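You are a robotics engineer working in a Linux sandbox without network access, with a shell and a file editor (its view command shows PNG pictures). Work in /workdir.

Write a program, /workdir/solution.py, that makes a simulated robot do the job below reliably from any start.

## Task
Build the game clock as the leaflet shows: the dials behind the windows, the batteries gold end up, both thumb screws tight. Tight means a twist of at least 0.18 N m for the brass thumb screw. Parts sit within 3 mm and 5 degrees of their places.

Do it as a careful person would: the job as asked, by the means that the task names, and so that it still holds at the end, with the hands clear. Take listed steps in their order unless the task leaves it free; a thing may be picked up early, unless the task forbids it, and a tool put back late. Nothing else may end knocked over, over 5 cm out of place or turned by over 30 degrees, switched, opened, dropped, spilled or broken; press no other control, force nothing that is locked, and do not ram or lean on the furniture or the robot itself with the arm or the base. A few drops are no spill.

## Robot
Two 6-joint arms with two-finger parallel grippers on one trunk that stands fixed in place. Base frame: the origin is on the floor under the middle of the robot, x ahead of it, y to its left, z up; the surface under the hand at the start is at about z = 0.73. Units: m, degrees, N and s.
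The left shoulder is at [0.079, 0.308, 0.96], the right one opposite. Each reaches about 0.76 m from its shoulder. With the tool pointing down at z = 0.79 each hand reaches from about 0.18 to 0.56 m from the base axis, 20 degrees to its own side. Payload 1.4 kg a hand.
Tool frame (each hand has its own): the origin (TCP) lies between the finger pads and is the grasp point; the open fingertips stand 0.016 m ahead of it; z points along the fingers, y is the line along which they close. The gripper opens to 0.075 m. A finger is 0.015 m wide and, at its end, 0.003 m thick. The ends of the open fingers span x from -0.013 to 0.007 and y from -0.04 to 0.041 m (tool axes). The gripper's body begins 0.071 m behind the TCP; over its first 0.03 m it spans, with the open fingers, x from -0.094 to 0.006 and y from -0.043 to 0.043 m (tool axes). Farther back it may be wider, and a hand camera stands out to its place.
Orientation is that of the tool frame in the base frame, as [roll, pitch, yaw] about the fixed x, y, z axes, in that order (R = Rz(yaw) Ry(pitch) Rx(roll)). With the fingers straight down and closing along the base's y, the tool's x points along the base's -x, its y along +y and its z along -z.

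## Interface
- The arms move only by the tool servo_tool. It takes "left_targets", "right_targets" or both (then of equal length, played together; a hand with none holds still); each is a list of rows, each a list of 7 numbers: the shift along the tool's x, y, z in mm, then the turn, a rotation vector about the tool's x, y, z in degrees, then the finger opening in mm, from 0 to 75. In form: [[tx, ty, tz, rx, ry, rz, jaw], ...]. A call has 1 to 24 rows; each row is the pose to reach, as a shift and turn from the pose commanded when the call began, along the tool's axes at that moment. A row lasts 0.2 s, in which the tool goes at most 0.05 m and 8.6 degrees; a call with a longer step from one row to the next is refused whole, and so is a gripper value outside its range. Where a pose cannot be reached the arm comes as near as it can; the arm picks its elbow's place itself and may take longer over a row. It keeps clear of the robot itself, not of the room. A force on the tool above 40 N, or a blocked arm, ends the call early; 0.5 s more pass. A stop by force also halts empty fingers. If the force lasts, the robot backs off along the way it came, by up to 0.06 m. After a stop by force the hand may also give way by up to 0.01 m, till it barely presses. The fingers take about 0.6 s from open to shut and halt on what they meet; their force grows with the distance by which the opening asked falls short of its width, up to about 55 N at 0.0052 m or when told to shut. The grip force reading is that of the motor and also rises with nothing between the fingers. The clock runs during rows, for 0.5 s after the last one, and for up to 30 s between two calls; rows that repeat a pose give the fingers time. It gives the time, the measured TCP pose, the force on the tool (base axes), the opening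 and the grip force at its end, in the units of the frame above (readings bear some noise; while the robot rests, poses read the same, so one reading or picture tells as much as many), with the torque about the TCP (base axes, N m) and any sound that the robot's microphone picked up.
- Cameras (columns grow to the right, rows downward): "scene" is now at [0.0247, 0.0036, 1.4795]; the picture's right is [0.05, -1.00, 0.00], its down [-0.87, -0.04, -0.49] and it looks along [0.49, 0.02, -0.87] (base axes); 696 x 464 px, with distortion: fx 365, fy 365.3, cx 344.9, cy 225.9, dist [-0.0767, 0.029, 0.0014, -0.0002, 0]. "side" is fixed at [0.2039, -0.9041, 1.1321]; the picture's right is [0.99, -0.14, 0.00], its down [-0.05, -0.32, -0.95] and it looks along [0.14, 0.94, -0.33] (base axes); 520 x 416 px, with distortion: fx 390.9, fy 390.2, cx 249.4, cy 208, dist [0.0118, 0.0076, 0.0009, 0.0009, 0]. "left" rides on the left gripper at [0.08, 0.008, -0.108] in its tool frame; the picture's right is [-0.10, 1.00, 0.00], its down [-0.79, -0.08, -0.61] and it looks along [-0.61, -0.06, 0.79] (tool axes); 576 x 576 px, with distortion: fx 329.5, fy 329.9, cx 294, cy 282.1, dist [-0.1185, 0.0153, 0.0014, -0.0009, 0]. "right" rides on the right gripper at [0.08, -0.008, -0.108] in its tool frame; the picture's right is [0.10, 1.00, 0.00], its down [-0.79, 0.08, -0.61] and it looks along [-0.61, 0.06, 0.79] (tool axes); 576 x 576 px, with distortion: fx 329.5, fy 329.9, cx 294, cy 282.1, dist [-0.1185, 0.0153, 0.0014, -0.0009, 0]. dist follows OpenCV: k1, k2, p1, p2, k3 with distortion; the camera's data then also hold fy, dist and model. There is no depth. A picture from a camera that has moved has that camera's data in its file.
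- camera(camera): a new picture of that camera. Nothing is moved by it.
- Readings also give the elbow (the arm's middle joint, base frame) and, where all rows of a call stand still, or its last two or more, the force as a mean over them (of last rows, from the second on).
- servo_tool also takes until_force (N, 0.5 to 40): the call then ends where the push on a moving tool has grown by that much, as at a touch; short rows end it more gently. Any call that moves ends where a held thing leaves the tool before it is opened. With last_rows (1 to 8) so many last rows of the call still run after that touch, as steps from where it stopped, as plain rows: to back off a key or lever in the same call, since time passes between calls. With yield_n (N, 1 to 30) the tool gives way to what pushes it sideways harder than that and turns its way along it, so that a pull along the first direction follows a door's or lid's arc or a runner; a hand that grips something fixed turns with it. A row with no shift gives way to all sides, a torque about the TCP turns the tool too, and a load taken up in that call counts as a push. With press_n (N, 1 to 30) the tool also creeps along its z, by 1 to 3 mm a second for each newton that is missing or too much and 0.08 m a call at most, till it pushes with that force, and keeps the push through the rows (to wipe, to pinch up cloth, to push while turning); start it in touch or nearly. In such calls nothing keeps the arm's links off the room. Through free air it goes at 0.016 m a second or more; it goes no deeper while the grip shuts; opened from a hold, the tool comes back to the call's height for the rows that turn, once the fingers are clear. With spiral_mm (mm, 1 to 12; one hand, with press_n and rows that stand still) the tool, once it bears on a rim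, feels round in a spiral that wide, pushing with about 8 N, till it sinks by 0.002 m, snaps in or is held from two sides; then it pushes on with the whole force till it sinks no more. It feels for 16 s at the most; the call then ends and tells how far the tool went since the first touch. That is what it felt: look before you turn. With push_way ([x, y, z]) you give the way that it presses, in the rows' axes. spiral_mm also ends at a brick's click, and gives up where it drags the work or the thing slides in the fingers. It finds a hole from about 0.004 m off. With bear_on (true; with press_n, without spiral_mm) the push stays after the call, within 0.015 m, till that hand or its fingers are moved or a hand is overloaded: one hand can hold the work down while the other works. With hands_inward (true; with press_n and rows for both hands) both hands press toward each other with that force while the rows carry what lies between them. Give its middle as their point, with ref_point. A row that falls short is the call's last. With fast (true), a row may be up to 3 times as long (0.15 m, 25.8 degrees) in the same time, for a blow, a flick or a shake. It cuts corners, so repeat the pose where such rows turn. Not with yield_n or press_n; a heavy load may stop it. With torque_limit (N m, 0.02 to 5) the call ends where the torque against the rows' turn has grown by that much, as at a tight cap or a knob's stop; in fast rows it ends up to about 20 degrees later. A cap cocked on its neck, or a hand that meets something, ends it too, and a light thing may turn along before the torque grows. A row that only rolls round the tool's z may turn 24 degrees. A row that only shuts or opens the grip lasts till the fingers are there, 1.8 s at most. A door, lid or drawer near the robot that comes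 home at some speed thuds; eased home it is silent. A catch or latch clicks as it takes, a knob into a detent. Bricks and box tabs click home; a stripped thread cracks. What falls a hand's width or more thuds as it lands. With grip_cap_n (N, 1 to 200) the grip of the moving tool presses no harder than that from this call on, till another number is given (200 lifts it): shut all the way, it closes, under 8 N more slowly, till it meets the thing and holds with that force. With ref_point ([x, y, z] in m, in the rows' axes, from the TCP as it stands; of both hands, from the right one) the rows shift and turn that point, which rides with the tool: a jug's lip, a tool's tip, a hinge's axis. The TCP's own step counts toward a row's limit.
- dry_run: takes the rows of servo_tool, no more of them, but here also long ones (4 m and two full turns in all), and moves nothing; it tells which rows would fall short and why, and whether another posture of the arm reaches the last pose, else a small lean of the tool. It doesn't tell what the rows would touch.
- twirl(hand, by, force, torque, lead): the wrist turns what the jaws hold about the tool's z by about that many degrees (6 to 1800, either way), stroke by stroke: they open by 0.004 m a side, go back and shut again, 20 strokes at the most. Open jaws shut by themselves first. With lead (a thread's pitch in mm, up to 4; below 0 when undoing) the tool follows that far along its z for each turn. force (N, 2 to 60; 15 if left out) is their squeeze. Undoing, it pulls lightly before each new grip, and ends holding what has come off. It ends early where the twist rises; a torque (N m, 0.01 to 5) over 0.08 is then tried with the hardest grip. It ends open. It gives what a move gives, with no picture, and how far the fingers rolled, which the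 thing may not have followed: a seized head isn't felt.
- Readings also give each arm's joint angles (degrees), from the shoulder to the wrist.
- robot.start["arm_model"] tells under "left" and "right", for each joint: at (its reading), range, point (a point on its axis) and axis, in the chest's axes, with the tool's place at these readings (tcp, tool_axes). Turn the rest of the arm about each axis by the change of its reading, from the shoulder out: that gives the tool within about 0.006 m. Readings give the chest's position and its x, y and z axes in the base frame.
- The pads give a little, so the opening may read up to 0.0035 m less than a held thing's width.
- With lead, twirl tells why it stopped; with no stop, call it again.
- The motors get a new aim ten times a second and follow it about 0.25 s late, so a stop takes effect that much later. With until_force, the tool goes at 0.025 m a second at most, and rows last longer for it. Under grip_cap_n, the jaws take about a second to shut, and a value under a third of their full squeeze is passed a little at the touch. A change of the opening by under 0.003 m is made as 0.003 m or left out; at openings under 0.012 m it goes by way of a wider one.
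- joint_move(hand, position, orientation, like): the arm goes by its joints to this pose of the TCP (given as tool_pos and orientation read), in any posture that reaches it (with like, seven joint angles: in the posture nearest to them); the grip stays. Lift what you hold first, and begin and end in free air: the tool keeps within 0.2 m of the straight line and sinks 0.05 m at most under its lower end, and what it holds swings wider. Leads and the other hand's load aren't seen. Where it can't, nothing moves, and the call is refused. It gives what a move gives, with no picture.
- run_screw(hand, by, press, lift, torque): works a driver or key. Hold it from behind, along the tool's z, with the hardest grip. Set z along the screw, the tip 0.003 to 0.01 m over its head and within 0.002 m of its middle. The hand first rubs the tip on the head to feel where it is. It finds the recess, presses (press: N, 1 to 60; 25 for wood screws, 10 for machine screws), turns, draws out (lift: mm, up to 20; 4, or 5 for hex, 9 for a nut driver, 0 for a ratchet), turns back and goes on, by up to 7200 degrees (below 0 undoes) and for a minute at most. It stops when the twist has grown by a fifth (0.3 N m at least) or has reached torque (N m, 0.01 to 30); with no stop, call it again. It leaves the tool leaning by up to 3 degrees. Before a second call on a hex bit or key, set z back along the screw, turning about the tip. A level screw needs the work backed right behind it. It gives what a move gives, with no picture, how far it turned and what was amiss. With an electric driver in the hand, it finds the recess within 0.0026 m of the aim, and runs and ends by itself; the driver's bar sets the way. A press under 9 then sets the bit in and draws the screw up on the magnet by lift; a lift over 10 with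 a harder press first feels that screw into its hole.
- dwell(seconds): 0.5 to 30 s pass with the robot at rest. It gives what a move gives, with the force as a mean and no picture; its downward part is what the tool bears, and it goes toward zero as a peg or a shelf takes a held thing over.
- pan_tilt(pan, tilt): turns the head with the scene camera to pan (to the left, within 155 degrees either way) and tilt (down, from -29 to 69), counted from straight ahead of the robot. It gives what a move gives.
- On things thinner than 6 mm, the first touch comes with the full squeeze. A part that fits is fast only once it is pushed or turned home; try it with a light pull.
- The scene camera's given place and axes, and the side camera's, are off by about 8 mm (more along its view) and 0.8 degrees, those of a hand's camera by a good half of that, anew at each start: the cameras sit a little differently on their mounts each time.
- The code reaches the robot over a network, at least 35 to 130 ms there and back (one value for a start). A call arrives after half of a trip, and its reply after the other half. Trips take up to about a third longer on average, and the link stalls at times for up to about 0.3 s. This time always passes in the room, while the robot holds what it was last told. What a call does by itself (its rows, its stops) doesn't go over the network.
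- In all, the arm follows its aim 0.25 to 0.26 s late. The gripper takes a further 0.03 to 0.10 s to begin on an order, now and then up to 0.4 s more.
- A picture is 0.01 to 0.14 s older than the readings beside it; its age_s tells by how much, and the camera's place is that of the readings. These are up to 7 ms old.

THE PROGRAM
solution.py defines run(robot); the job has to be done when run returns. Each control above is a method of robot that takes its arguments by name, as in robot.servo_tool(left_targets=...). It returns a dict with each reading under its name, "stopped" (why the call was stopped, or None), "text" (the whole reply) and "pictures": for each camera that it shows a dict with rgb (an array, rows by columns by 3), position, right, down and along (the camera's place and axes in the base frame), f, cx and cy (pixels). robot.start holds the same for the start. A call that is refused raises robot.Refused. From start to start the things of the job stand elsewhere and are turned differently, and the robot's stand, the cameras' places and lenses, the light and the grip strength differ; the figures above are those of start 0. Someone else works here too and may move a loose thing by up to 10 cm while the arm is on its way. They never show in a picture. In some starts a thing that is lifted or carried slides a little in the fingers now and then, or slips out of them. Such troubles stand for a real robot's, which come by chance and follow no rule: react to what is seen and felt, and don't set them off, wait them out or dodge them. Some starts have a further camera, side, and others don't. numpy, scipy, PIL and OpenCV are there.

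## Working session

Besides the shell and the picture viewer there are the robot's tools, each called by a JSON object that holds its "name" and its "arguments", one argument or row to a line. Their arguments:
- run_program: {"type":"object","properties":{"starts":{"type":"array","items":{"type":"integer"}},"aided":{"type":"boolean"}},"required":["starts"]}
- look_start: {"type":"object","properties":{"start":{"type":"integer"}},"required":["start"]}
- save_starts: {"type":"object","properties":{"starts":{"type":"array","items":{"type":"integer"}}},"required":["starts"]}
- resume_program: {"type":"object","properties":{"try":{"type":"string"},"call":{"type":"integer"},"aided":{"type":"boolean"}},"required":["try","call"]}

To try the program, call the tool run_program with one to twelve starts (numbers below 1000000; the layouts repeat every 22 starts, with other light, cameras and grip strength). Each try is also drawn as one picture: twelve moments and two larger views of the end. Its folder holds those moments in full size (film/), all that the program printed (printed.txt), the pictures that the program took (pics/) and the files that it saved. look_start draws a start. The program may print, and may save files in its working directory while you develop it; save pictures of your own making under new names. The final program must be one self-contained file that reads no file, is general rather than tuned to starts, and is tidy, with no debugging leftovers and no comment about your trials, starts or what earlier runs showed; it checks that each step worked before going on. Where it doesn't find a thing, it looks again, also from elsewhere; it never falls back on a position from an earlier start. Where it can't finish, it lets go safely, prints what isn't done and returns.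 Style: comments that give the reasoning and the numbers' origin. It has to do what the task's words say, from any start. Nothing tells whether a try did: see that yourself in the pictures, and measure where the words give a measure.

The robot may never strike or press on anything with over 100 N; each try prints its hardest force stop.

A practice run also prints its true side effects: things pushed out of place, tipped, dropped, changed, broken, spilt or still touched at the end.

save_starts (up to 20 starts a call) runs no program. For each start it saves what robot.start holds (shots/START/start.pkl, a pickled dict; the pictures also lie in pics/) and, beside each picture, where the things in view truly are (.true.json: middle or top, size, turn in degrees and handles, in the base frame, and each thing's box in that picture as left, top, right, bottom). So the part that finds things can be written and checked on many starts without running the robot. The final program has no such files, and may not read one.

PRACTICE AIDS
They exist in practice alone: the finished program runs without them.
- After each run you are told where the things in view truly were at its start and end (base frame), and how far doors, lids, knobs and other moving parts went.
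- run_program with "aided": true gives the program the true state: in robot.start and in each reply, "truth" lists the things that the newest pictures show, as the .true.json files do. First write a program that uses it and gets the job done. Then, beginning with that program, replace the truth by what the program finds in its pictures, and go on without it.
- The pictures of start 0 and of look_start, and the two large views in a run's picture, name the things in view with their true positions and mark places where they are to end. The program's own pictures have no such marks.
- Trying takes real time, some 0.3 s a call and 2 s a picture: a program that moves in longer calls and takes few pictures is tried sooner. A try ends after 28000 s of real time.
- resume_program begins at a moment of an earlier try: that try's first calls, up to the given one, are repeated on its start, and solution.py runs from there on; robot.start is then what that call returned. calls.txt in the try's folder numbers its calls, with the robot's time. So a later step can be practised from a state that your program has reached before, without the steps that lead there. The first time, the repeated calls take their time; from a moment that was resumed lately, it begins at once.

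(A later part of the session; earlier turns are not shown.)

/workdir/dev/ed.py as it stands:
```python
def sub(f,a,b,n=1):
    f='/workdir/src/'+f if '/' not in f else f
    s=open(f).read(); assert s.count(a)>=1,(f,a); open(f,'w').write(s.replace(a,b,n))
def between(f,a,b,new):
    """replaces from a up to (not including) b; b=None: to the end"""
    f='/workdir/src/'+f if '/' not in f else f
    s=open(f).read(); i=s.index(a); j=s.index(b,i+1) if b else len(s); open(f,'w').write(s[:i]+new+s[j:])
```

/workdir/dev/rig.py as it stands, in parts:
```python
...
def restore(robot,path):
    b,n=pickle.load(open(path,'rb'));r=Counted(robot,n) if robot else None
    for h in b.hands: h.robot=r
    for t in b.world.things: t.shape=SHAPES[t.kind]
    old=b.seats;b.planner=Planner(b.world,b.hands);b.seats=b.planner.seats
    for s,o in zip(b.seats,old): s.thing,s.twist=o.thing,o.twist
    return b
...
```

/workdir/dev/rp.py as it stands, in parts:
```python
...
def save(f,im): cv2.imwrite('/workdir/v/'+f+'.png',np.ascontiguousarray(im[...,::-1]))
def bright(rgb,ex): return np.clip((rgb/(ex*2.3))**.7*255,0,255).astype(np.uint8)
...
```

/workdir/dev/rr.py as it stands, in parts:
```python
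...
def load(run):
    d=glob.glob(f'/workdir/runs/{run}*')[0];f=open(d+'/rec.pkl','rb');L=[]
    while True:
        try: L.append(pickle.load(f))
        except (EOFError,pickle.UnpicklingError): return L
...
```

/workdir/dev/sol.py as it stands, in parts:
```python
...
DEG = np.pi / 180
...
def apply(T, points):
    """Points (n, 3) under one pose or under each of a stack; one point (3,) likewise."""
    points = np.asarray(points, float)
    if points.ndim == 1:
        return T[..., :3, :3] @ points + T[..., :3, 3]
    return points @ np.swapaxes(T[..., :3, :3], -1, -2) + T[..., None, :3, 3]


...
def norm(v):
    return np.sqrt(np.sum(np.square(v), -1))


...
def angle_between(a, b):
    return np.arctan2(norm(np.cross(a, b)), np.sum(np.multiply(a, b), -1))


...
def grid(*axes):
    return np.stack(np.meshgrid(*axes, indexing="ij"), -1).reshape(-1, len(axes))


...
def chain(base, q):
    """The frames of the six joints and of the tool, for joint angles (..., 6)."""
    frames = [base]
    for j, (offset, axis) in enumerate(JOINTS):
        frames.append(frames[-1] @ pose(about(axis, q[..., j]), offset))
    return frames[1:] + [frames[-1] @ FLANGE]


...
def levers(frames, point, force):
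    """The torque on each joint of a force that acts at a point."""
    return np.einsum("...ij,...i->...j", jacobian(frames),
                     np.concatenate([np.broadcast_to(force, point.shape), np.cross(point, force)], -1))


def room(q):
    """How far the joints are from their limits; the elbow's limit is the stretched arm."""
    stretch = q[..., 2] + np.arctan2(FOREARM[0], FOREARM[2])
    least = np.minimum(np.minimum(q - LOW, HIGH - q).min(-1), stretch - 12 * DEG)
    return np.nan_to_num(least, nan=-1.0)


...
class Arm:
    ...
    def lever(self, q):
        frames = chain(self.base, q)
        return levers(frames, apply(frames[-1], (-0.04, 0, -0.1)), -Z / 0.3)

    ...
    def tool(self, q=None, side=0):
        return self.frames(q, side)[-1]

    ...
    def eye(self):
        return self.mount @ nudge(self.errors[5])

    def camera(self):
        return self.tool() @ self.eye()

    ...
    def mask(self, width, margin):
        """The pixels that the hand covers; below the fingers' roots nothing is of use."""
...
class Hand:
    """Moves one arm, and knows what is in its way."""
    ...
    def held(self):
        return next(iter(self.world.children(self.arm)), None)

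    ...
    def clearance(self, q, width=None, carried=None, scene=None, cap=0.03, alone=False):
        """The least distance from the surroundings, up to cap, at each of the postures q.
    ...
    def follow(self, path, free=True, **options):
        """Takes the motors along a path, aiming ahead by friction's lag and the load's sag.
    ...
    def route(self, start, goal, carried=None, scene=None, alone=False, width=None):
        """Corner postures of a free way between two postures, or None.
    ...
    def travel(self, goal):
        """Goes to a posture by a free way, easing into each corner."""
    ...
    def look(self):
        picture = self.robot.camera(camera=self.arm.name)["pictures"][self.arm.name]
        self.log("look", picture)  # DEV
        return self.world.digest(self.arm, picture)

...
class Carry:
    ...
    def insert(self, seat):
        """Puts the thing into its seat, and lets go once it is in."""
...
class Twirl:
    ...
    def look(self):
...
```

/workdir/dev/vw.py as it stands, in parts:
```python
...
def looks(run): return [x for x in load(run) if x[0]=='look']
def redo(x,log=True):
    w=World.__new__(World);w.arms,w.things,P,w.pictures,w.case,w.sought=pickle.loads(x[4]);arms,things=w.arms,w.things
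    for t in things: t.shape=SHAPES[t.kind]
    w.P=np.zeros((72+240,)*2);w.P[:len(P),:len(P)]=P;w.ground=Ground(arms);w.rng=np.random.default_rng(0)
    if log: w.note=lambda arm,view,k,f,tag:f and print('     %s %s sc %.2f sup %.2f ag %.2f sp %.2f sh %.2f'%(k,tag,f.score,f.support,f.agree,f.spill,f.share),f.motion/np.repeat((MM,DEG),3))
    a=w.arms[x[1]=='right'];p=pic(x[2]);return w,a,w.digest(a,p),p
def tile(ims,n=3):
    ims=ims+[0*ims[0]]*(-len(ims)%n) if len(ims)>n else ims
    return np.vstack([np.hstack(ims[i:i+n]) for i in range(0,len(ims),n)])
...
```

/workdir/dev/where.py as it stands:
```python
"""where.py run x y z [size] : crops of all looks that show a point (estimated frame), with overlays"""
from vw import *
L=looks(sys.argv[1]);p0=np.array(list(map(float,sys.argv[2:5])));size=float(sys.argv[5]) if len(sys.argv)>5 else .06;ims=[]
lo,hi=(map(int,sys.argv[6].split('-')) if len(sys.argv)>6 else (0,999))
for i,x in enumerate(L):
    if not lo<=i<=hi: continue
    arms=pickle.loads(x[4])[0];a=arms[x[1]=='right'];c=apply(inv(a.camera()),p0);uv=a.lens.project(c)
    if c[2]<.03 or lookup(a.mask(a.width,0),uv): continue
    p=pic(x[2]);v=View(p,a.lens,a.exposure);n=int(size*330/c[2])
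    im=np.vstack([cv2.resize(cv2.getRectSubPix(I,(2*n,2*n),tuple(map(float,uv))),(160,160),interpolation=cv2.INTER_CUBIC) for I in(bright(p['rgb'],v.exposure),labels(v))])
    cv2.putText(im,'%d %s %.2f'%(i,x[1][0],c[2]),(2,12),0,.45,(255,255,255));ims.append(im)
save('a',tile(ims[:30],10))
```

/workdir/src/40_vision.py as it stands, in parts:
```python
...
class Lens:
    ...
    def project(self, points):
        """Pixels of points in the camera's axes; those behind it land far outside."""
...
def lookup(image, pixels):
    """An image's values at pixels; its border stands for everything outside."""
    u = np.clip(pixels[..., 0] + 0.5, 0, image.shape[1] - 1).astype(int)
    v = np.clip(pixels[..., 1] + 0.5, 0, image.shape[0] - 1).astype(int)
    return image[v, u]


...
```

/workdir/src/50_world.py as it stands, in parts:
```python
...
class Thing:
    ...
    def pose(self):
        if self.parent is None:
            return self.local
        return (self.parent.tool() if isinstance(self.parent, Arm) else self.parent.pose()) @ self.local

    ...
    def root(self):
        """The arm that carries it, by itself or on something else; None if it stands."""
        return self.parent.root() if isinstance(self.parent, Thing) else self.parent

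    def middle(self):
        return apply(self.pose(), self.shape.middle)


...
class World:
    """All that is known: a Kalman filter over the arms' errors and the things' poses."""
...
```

View /workdir/v/a.png

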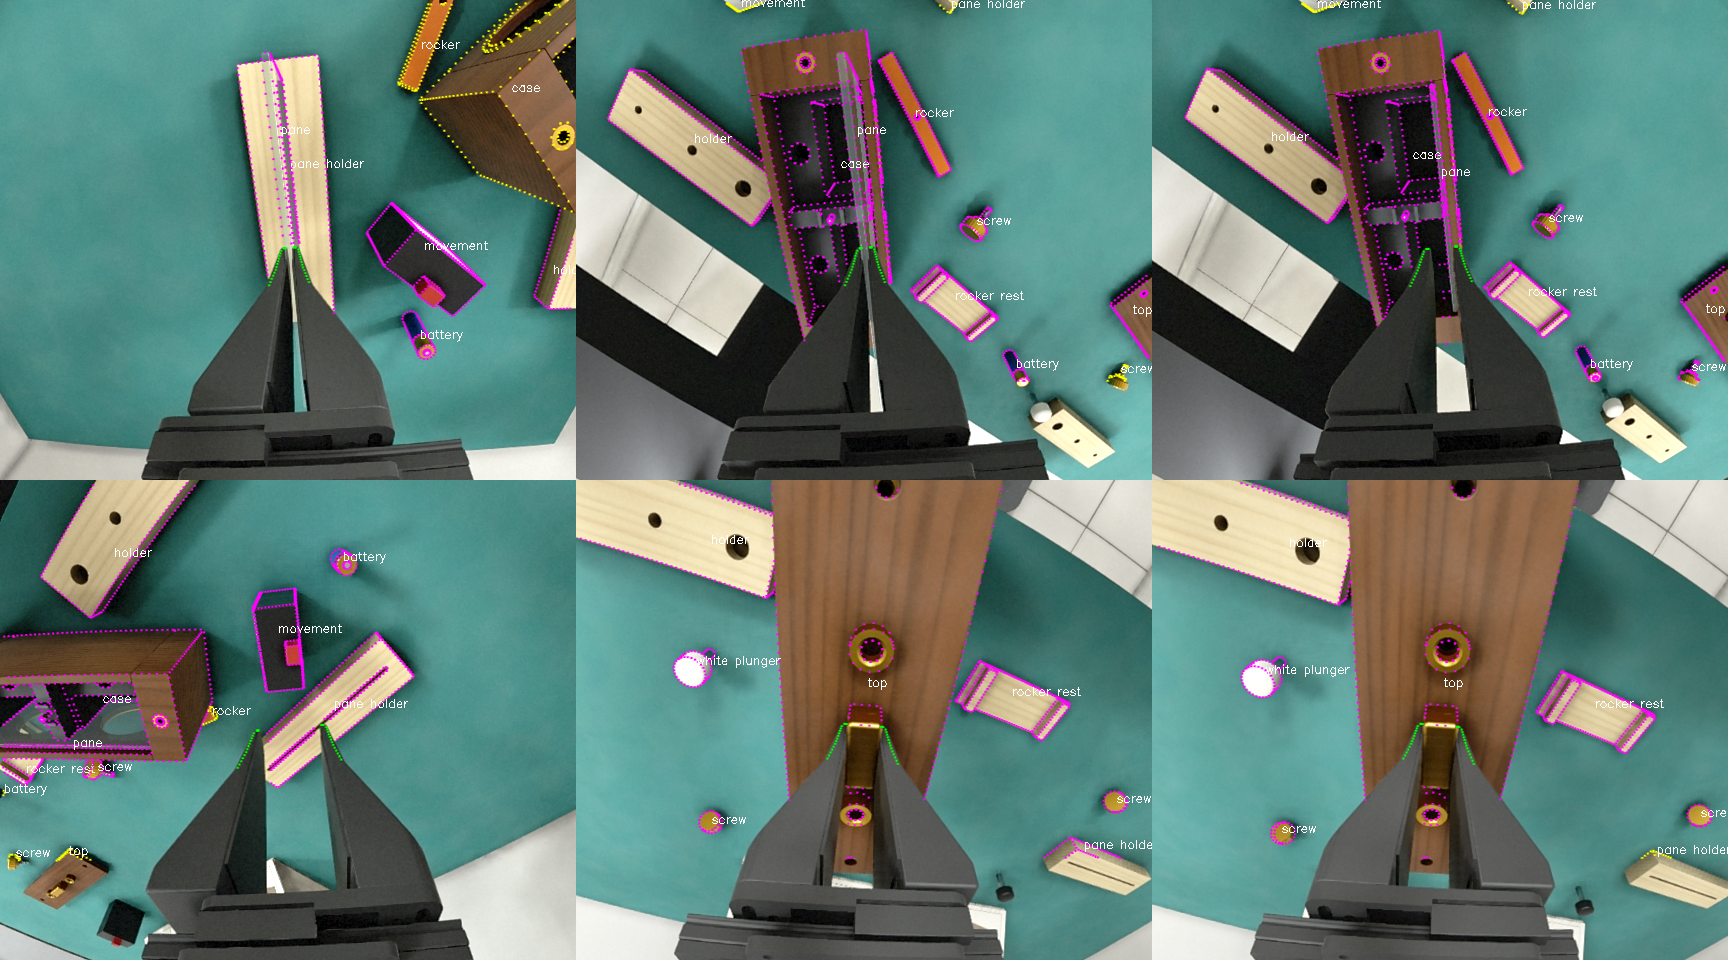

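```bash
cd /workdir/dev; python - <<'E'
from ed import *
sub('/workdir/dev/rr.py',"d=glob.glob(f'/workdir/runs/{run}*')[0];","d=(glob.glob(f'/workdir/runs/{run}')+glob.glob(f'/workdir/runs/{run}*'))[0];")
E
python where.py 029_start4 0.382 -0.25 0.75 0.14 100-137;  cp ../v/a.png ../v/b.png; python vw.py 029_start1 25 26 29 30 31 | grep -E "look|case|pane"| cut -c1-150
```

```text
76 looks
look 25
     case old sc 0.64 sup 0.64 ag 0.95 sp 0.01 sh 0.80 [ 1.02 -2.54 -2.34 -0.34 -0.23 -0.04]
     case old sc 0.64 sup 0.64 ag 0.95 sp 0.01 sh 0.80 [ 1.02 -2.54 -2.34 -0.34 -0.23 -0.04]
look 26
     case old sc 0.54 sup 0.54 ag 0.95 sp 0.02 sh 0.94 [ 0.88  0.16  0.13 -0.07 -0.02 -0.22]
     case old sc 0.53 sup 0.53 ag 0.95 sp 0.02 sh 0.94 [ 0.9   0.17  0.13 -0.07 -0.02 -0.22]
look 29
     pane holder old sc 1.00 sup 1.00 ag 0.97 sp 0.00 sh 0.55 [ 0.13  0.13  0.25 -0.04 -0.02 -0.13]
     pane old sc 0.19 sup 0.19 ag 1.00 sp 0.00 sh 0.87 [ 0.57  0.37  0.06  0.   -0.01  0.  ]
     pane holder old sc 0.96 sup 0.96 ag 0.97 sp 0.00 sh 0.55 [ 1.03  0.4   0.21 -0.04 -0.1  -0.13]
     pane old sc 0.18 sup 0.18 ag 1.00 sp 0.00 sh 0.87 [-0.03  0.02  0.01  0.01  0.    0.02]
look 30
     pane holder old sc 0.95 sup 0.95 ag 0.96 sp 0.00 sh 0.93 [ 0.15  0.24  0.27 -0.04  0.07 -0.1 ]
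     pane old sc 0.13 sup 0.13 ag 1.00 sp 0.00 sh 0.82 [-0.03 -0.   -0.   -0.    0.01  0.02]
     pane old sc 0.13 sup 0.13 ag 1.00 sp 0.00 sh 0.84 [-0.02 -0.01 -0.   -0.01  0.01  0.02]
look 31
     pane holder old sc 0.95 sup 0.95 ag 0.98 sp 0.00 sh 1.00 [ 0.88 -0.59  0.31 -0.02 -0.14  0.01]
     pane old sc 0.44 sup 0.44 ag 1.00 sp 0.00 sh 0.92 [ 0.08 -0.02 -0.09  0.06  0.02 -0.05]
     pane old sc 0.44 sup 0.44 ag 1.00 sp 0.00 sh 0.92 [ 0.08 -0.02 -0.09  0.06  0.02 -0.05]
```

View /workdir/v/a.png

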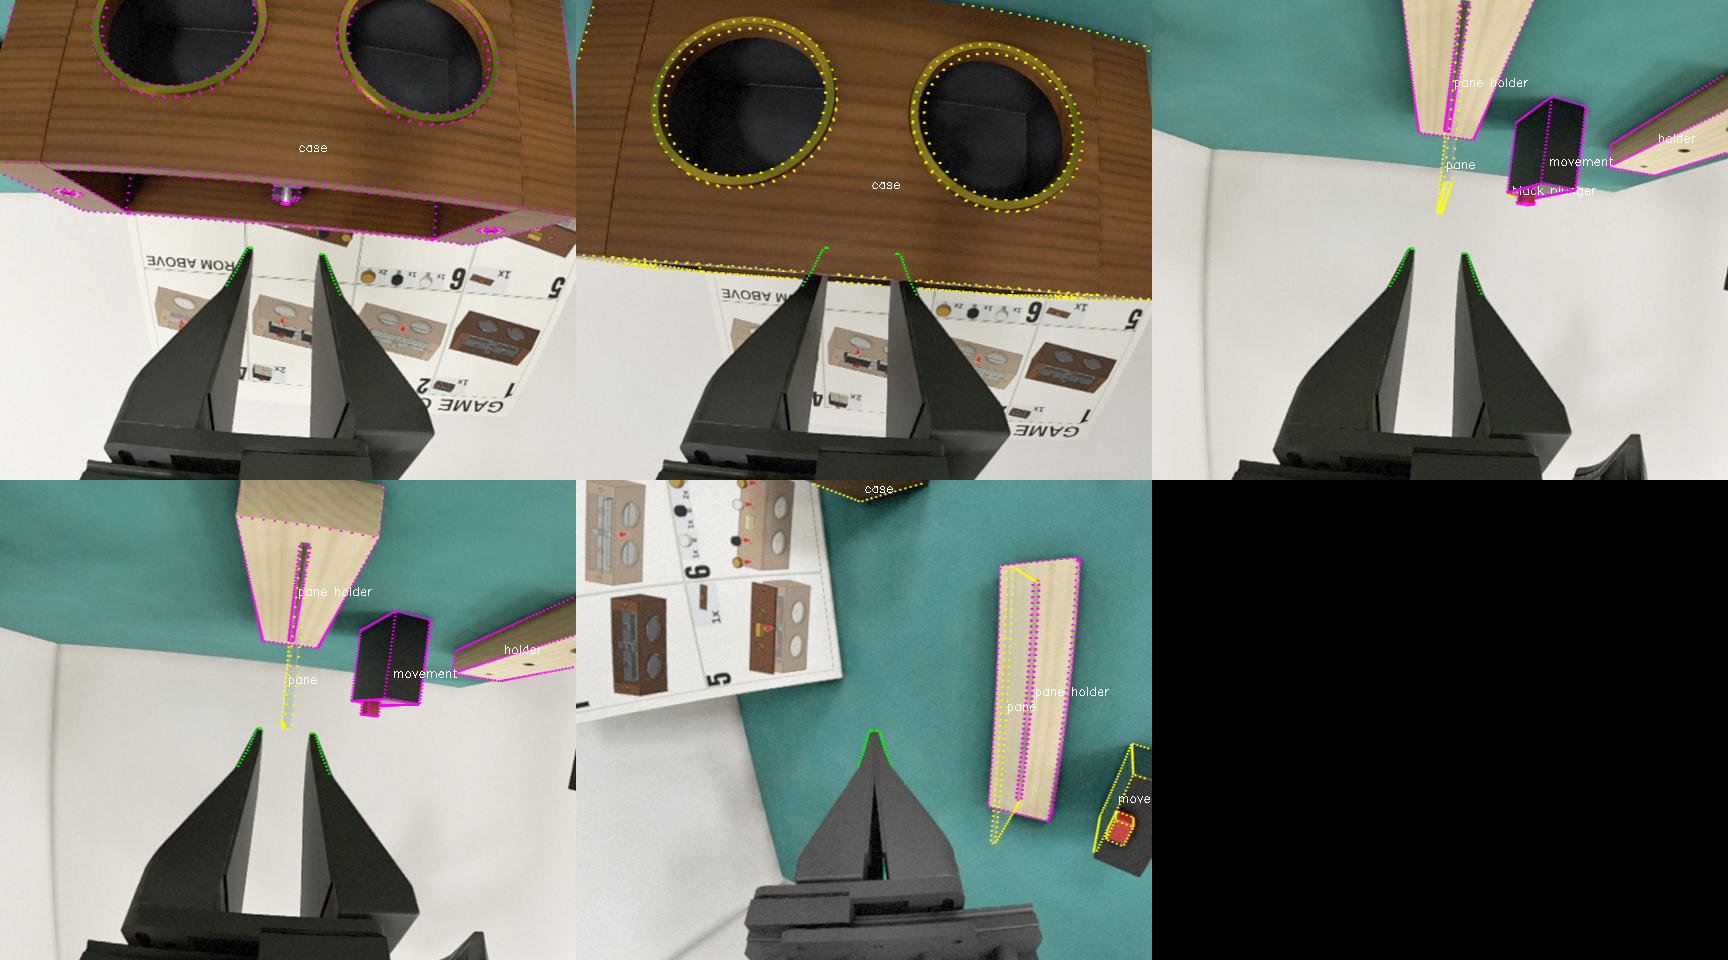

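View /workdir/v/b.png

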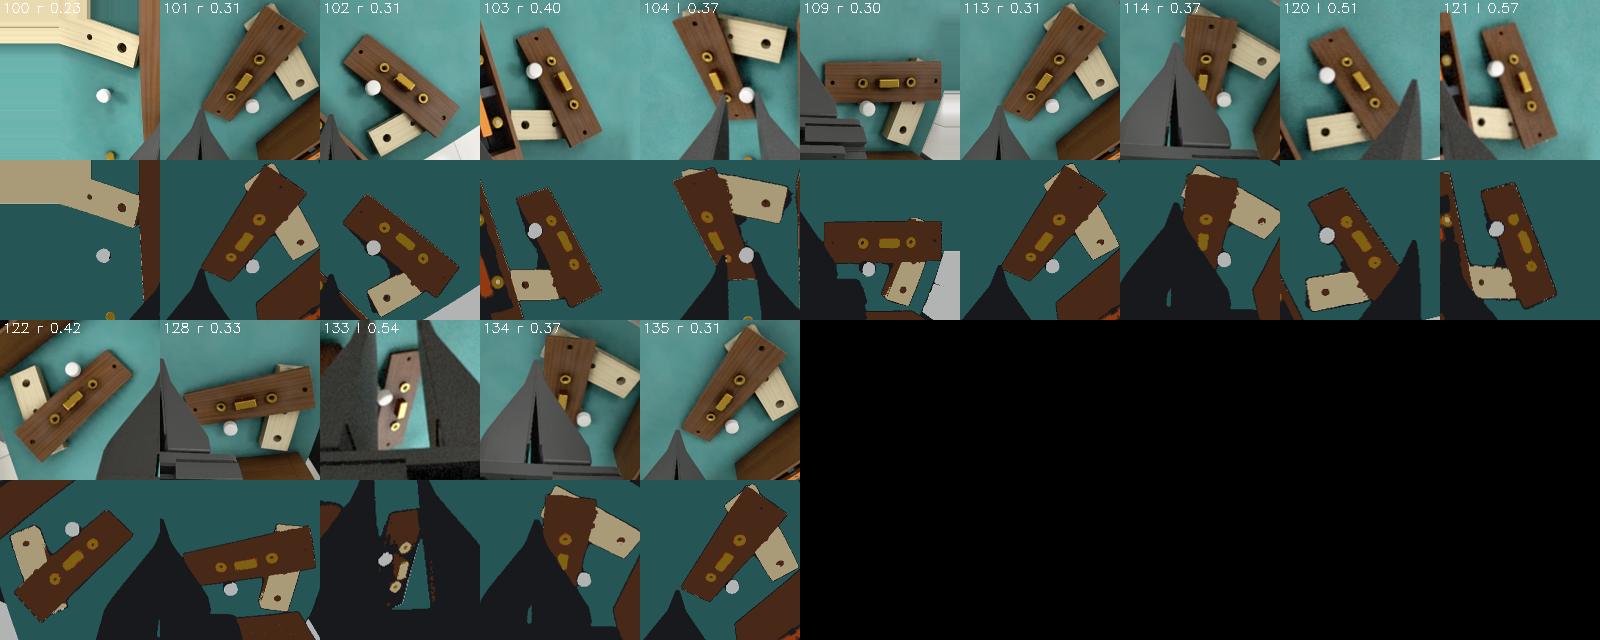

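```bash
cd /workdir; ls runs/029_start10/film; cat > dev/lag.py <<'E'
from rr import *
D={}
for r in sys.argv[1:]:
    L=load(r);w=World(L[0][1])
    for x in L:
        if x[0]=='follow':
            _,name,goal,aim,push,q,ld,free=x
            if free and ld<2:
                a=w.arms[name=='right'];F=chain(a.base,q);sag=levers(F,F[-1][:3,3],-Z*ld)/Hand.STIFFNESS
                D.setdefault((r,name),[]).append((q,(aim+sag-q)/DEG,push,(goal-q)/DEG,a.lever(q),levers(F,F[2][:3,3],-Z/.3),norm(gap(chain(a.base,goal)[-1],F[-1])[:3])))
pickle.dump(D,open('/tmp/lag.pkl','wb'))
for k,v in D.items():
    q,lag,push,short,lev,lev2,e=map(np.array,zip(*v));print(k,len(v),'short sd',short.std(0),'miss mm med/90%',np.percentile(e*1000,[50,90]))
    for j in range(6):
        m=np.abs(push[:,j])>.99;s=push[m,j];y=lag[m,j]
        out=[]
        for A in (np.c_[s*0+1,s],np.c_[s*0+1,s,lev[m,j],s*np.abs(lev[m,j])]):
            c=np.linalg.lstsq(A,y,rcond=None)[0];r=y-A@c;out.append('%s sd %.2f ac %.2f'%(c,r.std(),np.corrcoef((r*s)[1:],(r*s)[:-1])[0,1]))
        if j<5: print('   J%d'%(j+1),*out)
E
cd dev; python lag.py 029_start4 029_start10 029_start1 | cut -c1-170
```

```text
00_0s.png
01_34s.png
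02_64s.png
03_110s.png
04_148s.png
05_196s.png
06_252s.png
07_315s.png
08_393s.png
09_550s.png
10_684s.png
11_838s.png
('029_start4', 'right') 77 short sd [0.14 0.37 0.39 0.32 0.18 0.17] miss mm med/90% [1.64 4.06]
   J1 [0.   0.18] sd 0.14 ac 0.09 [0.   0.18 0.   0.  ] sd 0.14 ac 0.09
   J2 [0.01 0.68] sd 0.33 ac 0.11 [ 0.03 -0.18 -0.18  0.81] sd 0.24 ac -0.07
   J3 [-0.15  0.51] sd 0.37 ac -0.02 [-0.6   0.24  0.51  0.32] sd 0.36 ac -0.03
   J4 [0.01 0.12] sd 0.31 ac 0.37 [ 0.04  0.1  -0.55  0.45] sd 0.30 ac 0.36
   J5 [-0.03  0.39] sd 0.20 ac 0.34 [ 0.02  0.29 -0.68  2.19] sd 0.14 ac 0.19
('029_start4', 'left') 89 short sd [0.16 0.32 0.5  0.36 0.2  0.22] miss mm med/90% [2.15 3.65]
   J1 [0.05 0.26] sd 0.16 ac -0.15 [0.05 0.26 0.   0.  ] sd 0.16 ac -0.15
   J2 [0.01 0.7 ] sd 0.31 ac 0.11 [ 0.21  0.2  -0.22  0.43] sd 0.24 ac -0.01
   J3 [0.07 0.55] sd 0.46 ac -0.16 [-0.06 -0.07  0.16  0.68] sd 0.46 ac -0.20
   J4 [-0.    0.44] sd 0.34 ac 0.19 [ 0.06  0.37 -0.64  0.55] sd 0.33 ac 0.15
   J5 [-0.02  0.45] sd 0.19 ac -0.15 [-0.03  0.37 -0.03  1.34] sd 0.18 ac -0.08
('029_start10', 'right') 70 short sd [0.13 0.47 0.66 0.38 0.15 0.16] miss mm med/90% [2.55 5.52]
   J1 [-0.03  0.26] sd 0.12 ac 0.03 [-0.03  0.26  0.    0.  ] sd 0.12 ac 0.03
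   J2 [-0.1   0.87] sd 0.45 ac -0.18 [ 0.66  0.58 -0.59  0.29] sd 0.33 ac -0.18
   J3 [-0.13  0.43] sd 0.61 ac -0.11 [-0.54  0.97  0.45 -0.58] sd 0.61 ac -0.11
   J4 [-0.02  0.29] sd 0.37 ac 0.06 [ 0.12  0.38 -1.11 -0.6 ] sd 0.36 ac 0.02
   J5 [0.06 0.37] sd 0.19 ac 0.27 [ 0.08  0.31 -2.2   0.95] sd 0.13 ac -0.10
('029_start10', 'left') 66 short sd [0.16 0.3  0.38 0.21 0.18 0.15] miss mm med/90% [1.97 3.46]
   J1 [0.05 0.28] sd 0.16 ac 0.08 [0.05 0.28 0.   0.  ] sd 0.16 ac 0.08
   J2 [0.03 0.66] sd 0.31 ac -0.01 [ 0.45  0.14 -0.45  0.52] sd 0.20 ac -0.10
   J3 [-0.06  0.44] sd 0.35 ac 0.10 [-0.89  1.3   0.91 -0.95] sd 0.34 ac 0.13
   J4 [0.06 0.36] sd 0.20 ac 0.13 [ 0.07  0.34 -0.17  0.25] sd 0.19 ac 0.17
   J5 [-0.    0.42] sd 0.18 ac 0.10 [-0.01  0.37 -0.91  1.82] sd 0.16 ac 0.02
('029_start1', 'right') 71 short sd [0.12 0.33 0.49 0.33 0.17 0.17] miss mm med/90% [2.28 4.56]
   J1 [-0.05  0.32] sd 0.13 ac -0.09 [-0.05  0.32  0.    0.  ] sd 0.13 ac -0.09
   J2 [0.02 0.76] sd 0.33 ac 0.20 [ 0.34  0.27 -0.37  0.46] sd 0.26 ac 0.01
   J3 [0.25 0.33] sd 0.47 ac 0.03 [-0.92  0.76  1.09 -0.38] sd 0.45 ac 0.03
   J4 [-0.19  0.5 ] sd 0.32 ac 0.35 [-0.05  0.17 -0.06  1.43] sd 0.27 ac 0.19
   J5 [0.07 0.42] sd 0.17 ac 0.02 [ 0.04  0.33 -0.77  1.45] sd 0.15 ac -0.09
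('029_start1', 'left') 34 short sd [0.17 0.22 0.25 0.29 0.14 0.27] miss mm med/90% [1.61 2.58]
   J1 [-0.09  0.21] sd 0.15 ac -0.07 [-0.09  0.21  0.    0.  ] sd 0.15 ac -0.07
   J2 [0.09 0.62] sd 0.19 ac 0.22 [ 0.21 -0.02 -0.34  0.69] sd 0.14 ac 0.06
   J3 [-0.04  0.38] sd 0.21 ac -0.08 [ 0.51 -0.19 -0.59  0.61] sd 0.20 ac 0.02
   J4 [-0.12  0.53] sd 0.25 ac -0.09 [-0.06  0.51 -0.36  0.05] sd 0.24 ac -0.05
   J5 [-0.    0.42] sd 0.12 ac 0.00 [ 0.02  0.36 -0.51  0.7 ] sd 0.11 ac 0.02
```

View /workdir/runs/029_start10/film.png

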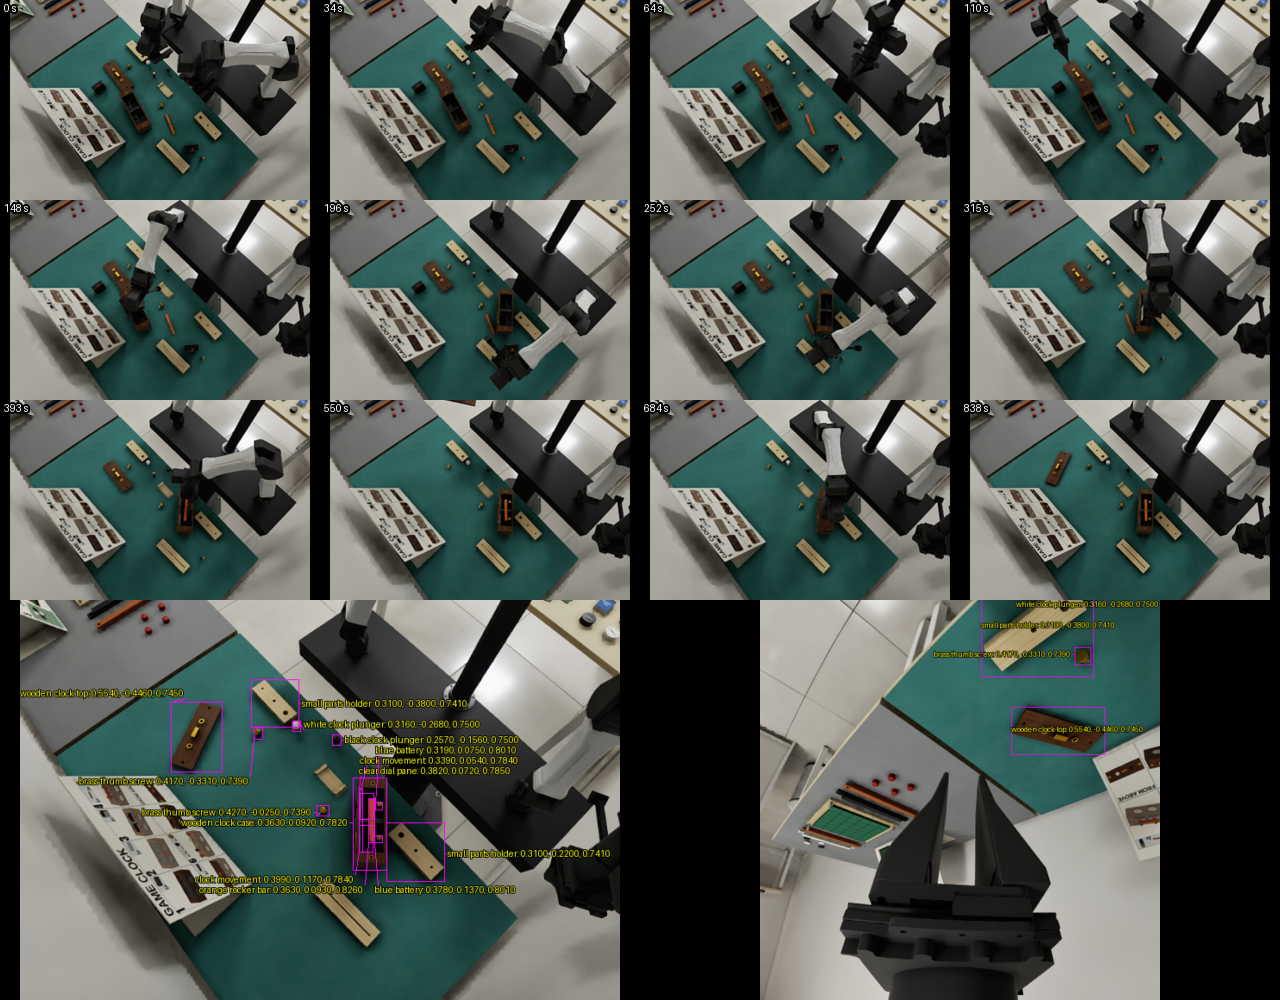

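```bash
cd /workdir/dev; cat > lag2.py <<'E'
import pickle,numpy as np,cv2
D=pickle.load(open('/tmp/lag.pkl','rb'));rows=[]
for k,v in list(D.items())[:4]:
    q,lag,push,short,lev,lev2,e=map(np.array,zip(*v));row=[]
    for j in (1,2,3):
        im=np.full((220,480,3),255,np.uint8);x=np.degrees(q[:,j]);lo,hi=x.min(),x.max()
        cv2.line(im,(0,110),(480,110),(0,0,0));[cv2.line(im,(0,110+s*55),(480,110+s*55),(200,200,200)) for s in(-1,1)]
        for a,b,s in zip(x,lag[:,j],push[:,j]): cv2.circle(im,(int(10+(a-lo)/(hi-lo)*460),int(110-b*55)),3,(0,0,255) if s>.99 else (255,0,0) if s<-.99 else (0,160,0),-1)
        cv2.putText(im,'%s J%d %.0f..%.0f'%(k,j+1,lo,hi),(2,12),0,.4,(0,0,0));row.append(im)
    rows.append(np.hstack(row))
cv2.imwrite('/workdir/v/a.png',np.vstack(rows))
E
python lag2.py
```

```text
(no output)
```

View /workdir/v/a.png

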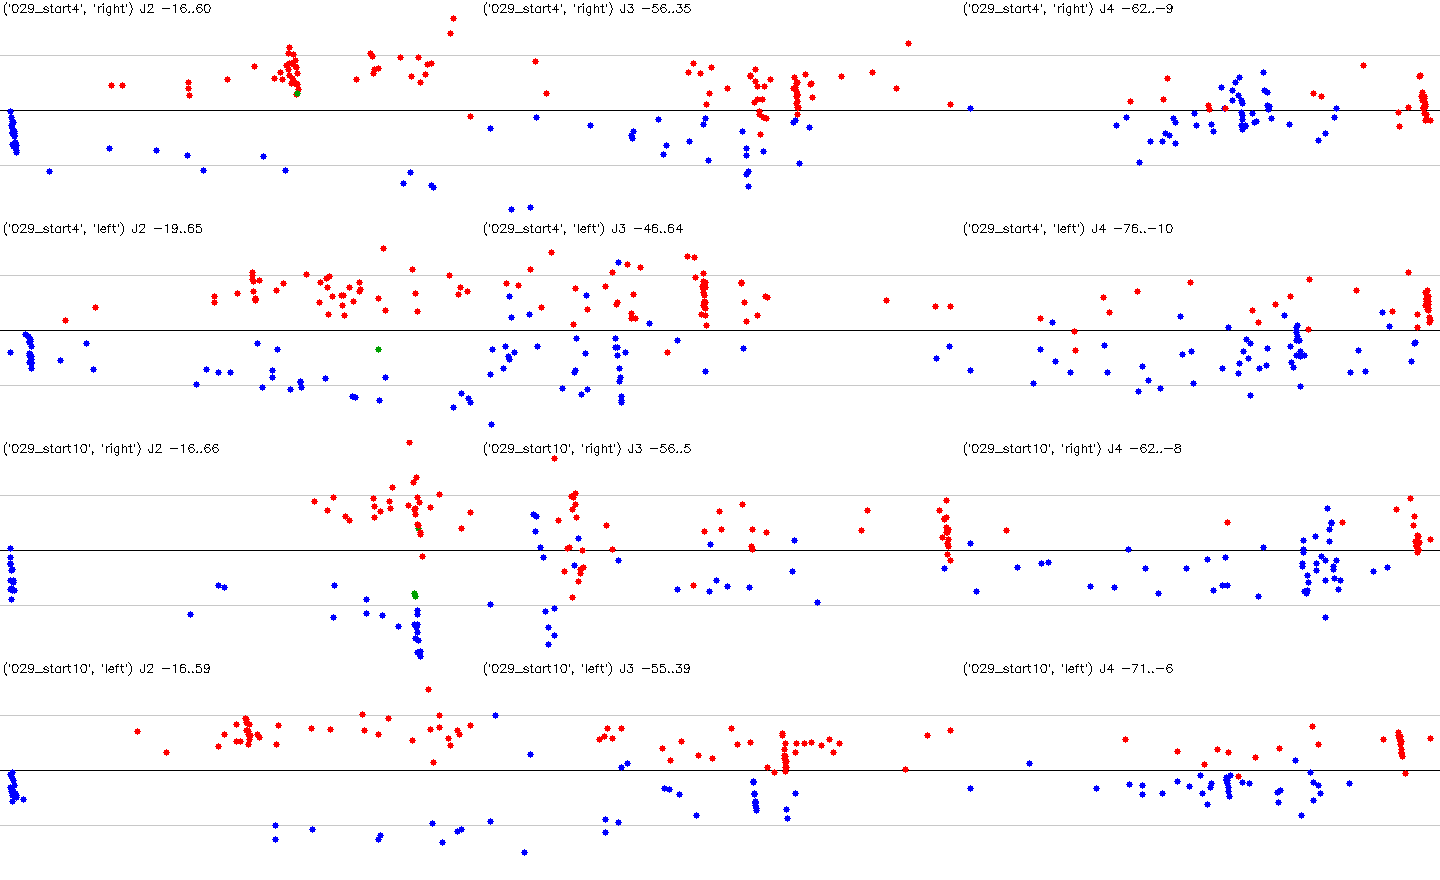

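```bash
cd /workdir; cat > solution.py <<'E'
import sys; sys.path.insert(0,'/workdir/dev')
from rig import *
def run(robot):
    b=restore(robot,'/workdir/runs/029_start10/c272.pkl');L,R=b.hands
    R.travel(np.array([35,0,0,-75,0,0])*DEG)
    R.follow(np.linspace(R.arm.q,np.array([50,0,0,-110,0,90])*DEG,15))
    top=R.held();print(top.middle(),top.pose()[:3,2])
    q=b.world.rng.uniform((-100,-25,-65,-170,-80,-112),(60,85,60,-5,80,112),(200000,6))*DEG
    C=L.arm.tool(q)@L.arm.eye();way=top.middle()-C[:,:3,3]
    for lo,hi in ((0,25),(45,60)):
        a=angle_between(way,top.pose()[:3,2])/DEG
        ok=(room(q)>.1)&(abs(norm(way)-.26)<.05)&(angle_between(way,C[:,:3,2]-.3*C[:,:3,1])<.25)&(a>lo)&(a<hi)&(L.arm.tool(q)[:,2,3]>.88)
        Q=q[ok];print(len(Q));Q=Q[np.argsort(np.abs(Q-L.arm.q).max(1))][:40]
        for g in Q:
            if L.clearance(g[None])[0]>.025 and L.route(L.arm.q,g): L.travel(g);L.look();break
E
```

```text
(no output)
```

{"name": "resume_program", "arguments": {
  "try": "029_start10",
  "call": 272
}}

```text
start 10: the program ran to its end; ended at 610 s after 4 calls; force stops 0; side effects: gc lid is still touched; picture: runs/030_start10/film.png
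truly, at the start (base frame, m): wooden clock case middle [0.553, -0.079, 0.782], turned -101.0 degrees; clear dial pane middle [0.552, 0.215, 0.778], turned -86.0 degrees; clock movement middle [0.46, 0.247, 0.768], turned -37.0 degrees; blue battery middle [0.449, 0.32, 0.755], turned 82.0 degrees; black clock plunger middle [0.257, -0.156, 0.75], turned -70.0 degrees; clock movement middle [0.624, -0.325, 0.768], turned 0.0 degrees; blue battery middle [0.339, -0.185, 0.755], turned 167.0 degrees; white clock plunger middle [0.316, -0.268, 0.75], turned 30.0 degrees; orange rocker bar middle [0.455, 0.084, 0.734], turned 71.0 degrees; wooden clock top middle [0.496, -0.326, 0.745], turned -93.0 degrees; brass thumb screw middle [0.427, -0.025, 0.739], turned 18.0 degrees; brass thumb screw middle [0.417, -0.331, 0.739], turned 4.0 degrees; rocker rest middle [0.345, -0.08, 0.736], turned -90.0 degrees; small parts holder middle [0.31, 0.22, 0.741], turned -90.0 degrees; small parts holder middle [0.31, -0.38, 0.741], turned -90.0 degrees; pane holder middle [0.553, 0.215, 0.74], turned -86.0 degrees
truly, at the end (base frame, m): wooden clock case middle [0.363, 0.092, 0.782], turned 46.0 degrees; clear dial pane middle [0.382, 0.072, 0.785], turned 46.0 degrees; clock movement middle [0.339, 0.054, 0.784], turned 46.0 degrees; blue battery middle [0.319, 0.075, 0.801], turned -47.0 degrees; black clock plunger middle [0.257, -0.156, 0.75], turned -70.0 degrees; clock movement middle [0.399, 0.117, 0.784], turned 46.0 degrees; blue battery middle [0.378, 0.137, 0.801], turned -141.0 degrees; white clock plunger middle [0.316, -0.268, 0.75], turned 30.0 degrees; orange rocker bar middle [0.363, 0.093, 0.826], turned 48.0 degrees; wooden clock top middle [0.416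, 0.064, 1.368], turned -47.0 degrees; brass thumb screw middle [0.427, -0.025, 0.739], turned 18.0 degrees; brass thumb screw middle [0.417, -0.331, 0.739], turned 4.0 degrees
[0.43 0.05 1.35] [-0.76 -0.6  -0.25]
0
18
```

```bash
cd /workdir; ls runs/030_start10/pics | tail -4; python - <<'E'
import cv2,glob,numpy as np
f=sorted(glob.glob('runs/030_start10/pics/*left.png'))[-1];im=cv2.imread(f);im=np.clip((im/255.)**.6*255,0,255).astype(np.uint8)
cv2.imwrite('v/a.png',cv2.resize(im[:400],None,fx=2,fy=2,interpolation=cv2.INTER_CUBIC))
E
```

```text
314_left.json
314_left.png
318_left.json
318_left.png
```

View /workdir/v/a.png

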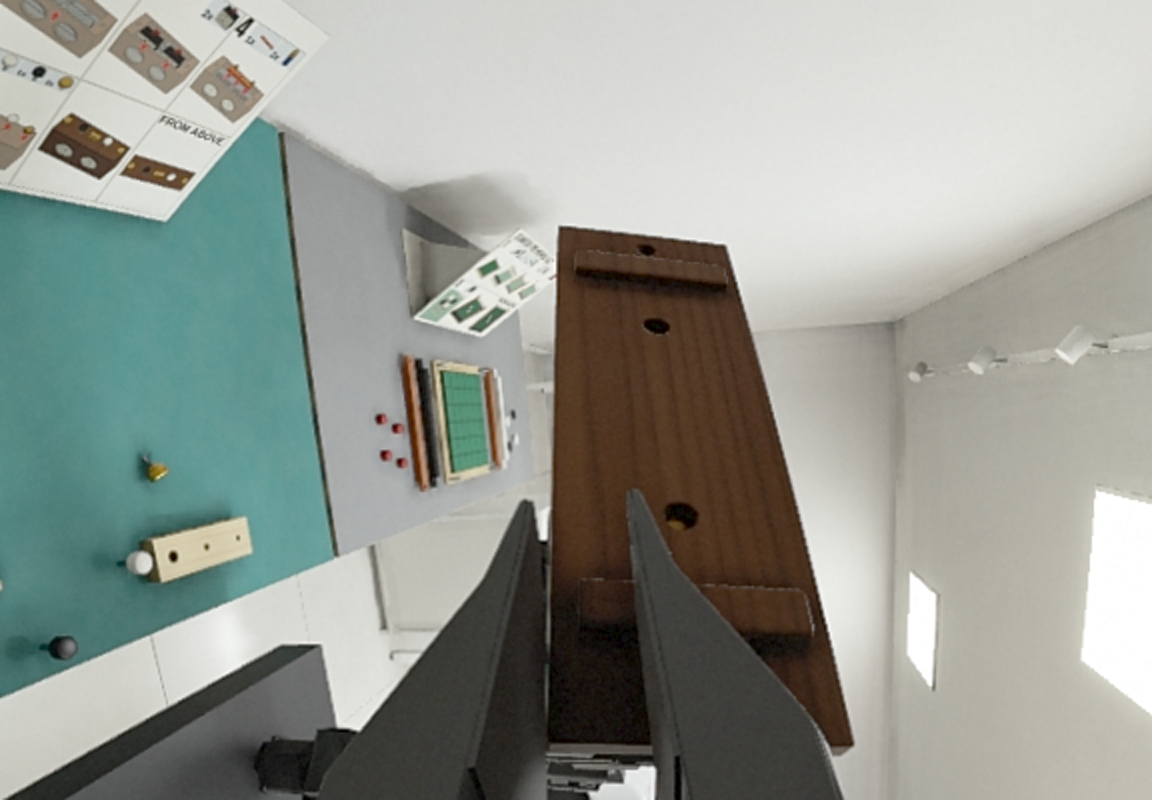

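```bash
cd /workdir/dev; cat > rect.py <<'E'
from vw import *
ims=[];C=[]
for r in ('029_start1','029_start0','029_start4','029_start10'):
    for i,x in enumerate(looks(r)):
        arms,things,P,n,case,_=pickle.loads(x[4]);a=arms[x[1]=='right']
        if case is None or case.root(): continue
        T=inv(a.camera())@case.pose();eye=inv(T)[:3,3]
        for s in(-1,1):
            c=np.array([s*43,-37,49])*MM;d=eye-c
            if -d[1]/norm(d)>.55 and not lookup(a.mask(a.width,3),a.lens.project(apply(T,c+grid((-.03,.03),[0],(-.03,.03))))).any(): C.append((norm(d)**2/-d[1],r,i,s,x))
C.sort(key=lambda c:c[0])
for d,r,i,s,x in C[:20:2]:
    w,a,v,p=redo(x,False);T=inv(a.camera())@w.case.pose();g=np.arange(-160,160)/4
    pts=np.stack(np.broadcast_arrays(s*43+g[None],-37,49-g[:,None]),-1)*MM
    im=cv2.remap(bright(p['rgb'],v.exposure),a.lens.project(apply(T,pts)).astype(np.float32),None,cv2.INTER_CUBIC)
    for R in(30.5,26.8):
        for t in np.arange(0,6.28,.17): cv2.circle(im,(int(160+4*R*np.cos(t)),int(160+4*R*np.sin(t))),1,(255,0,255),-1)
    e=inv(T)[:3,3]*1000;cv2.putText(im,'%s %d s%d eye %d %d %d'%(r[4:],i,s,*e),(2,12),0,.4,(255,255,255));ims.append(im)
save('a',tile(ims,5))
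E
python rect.py
```

```text
(no output)
```

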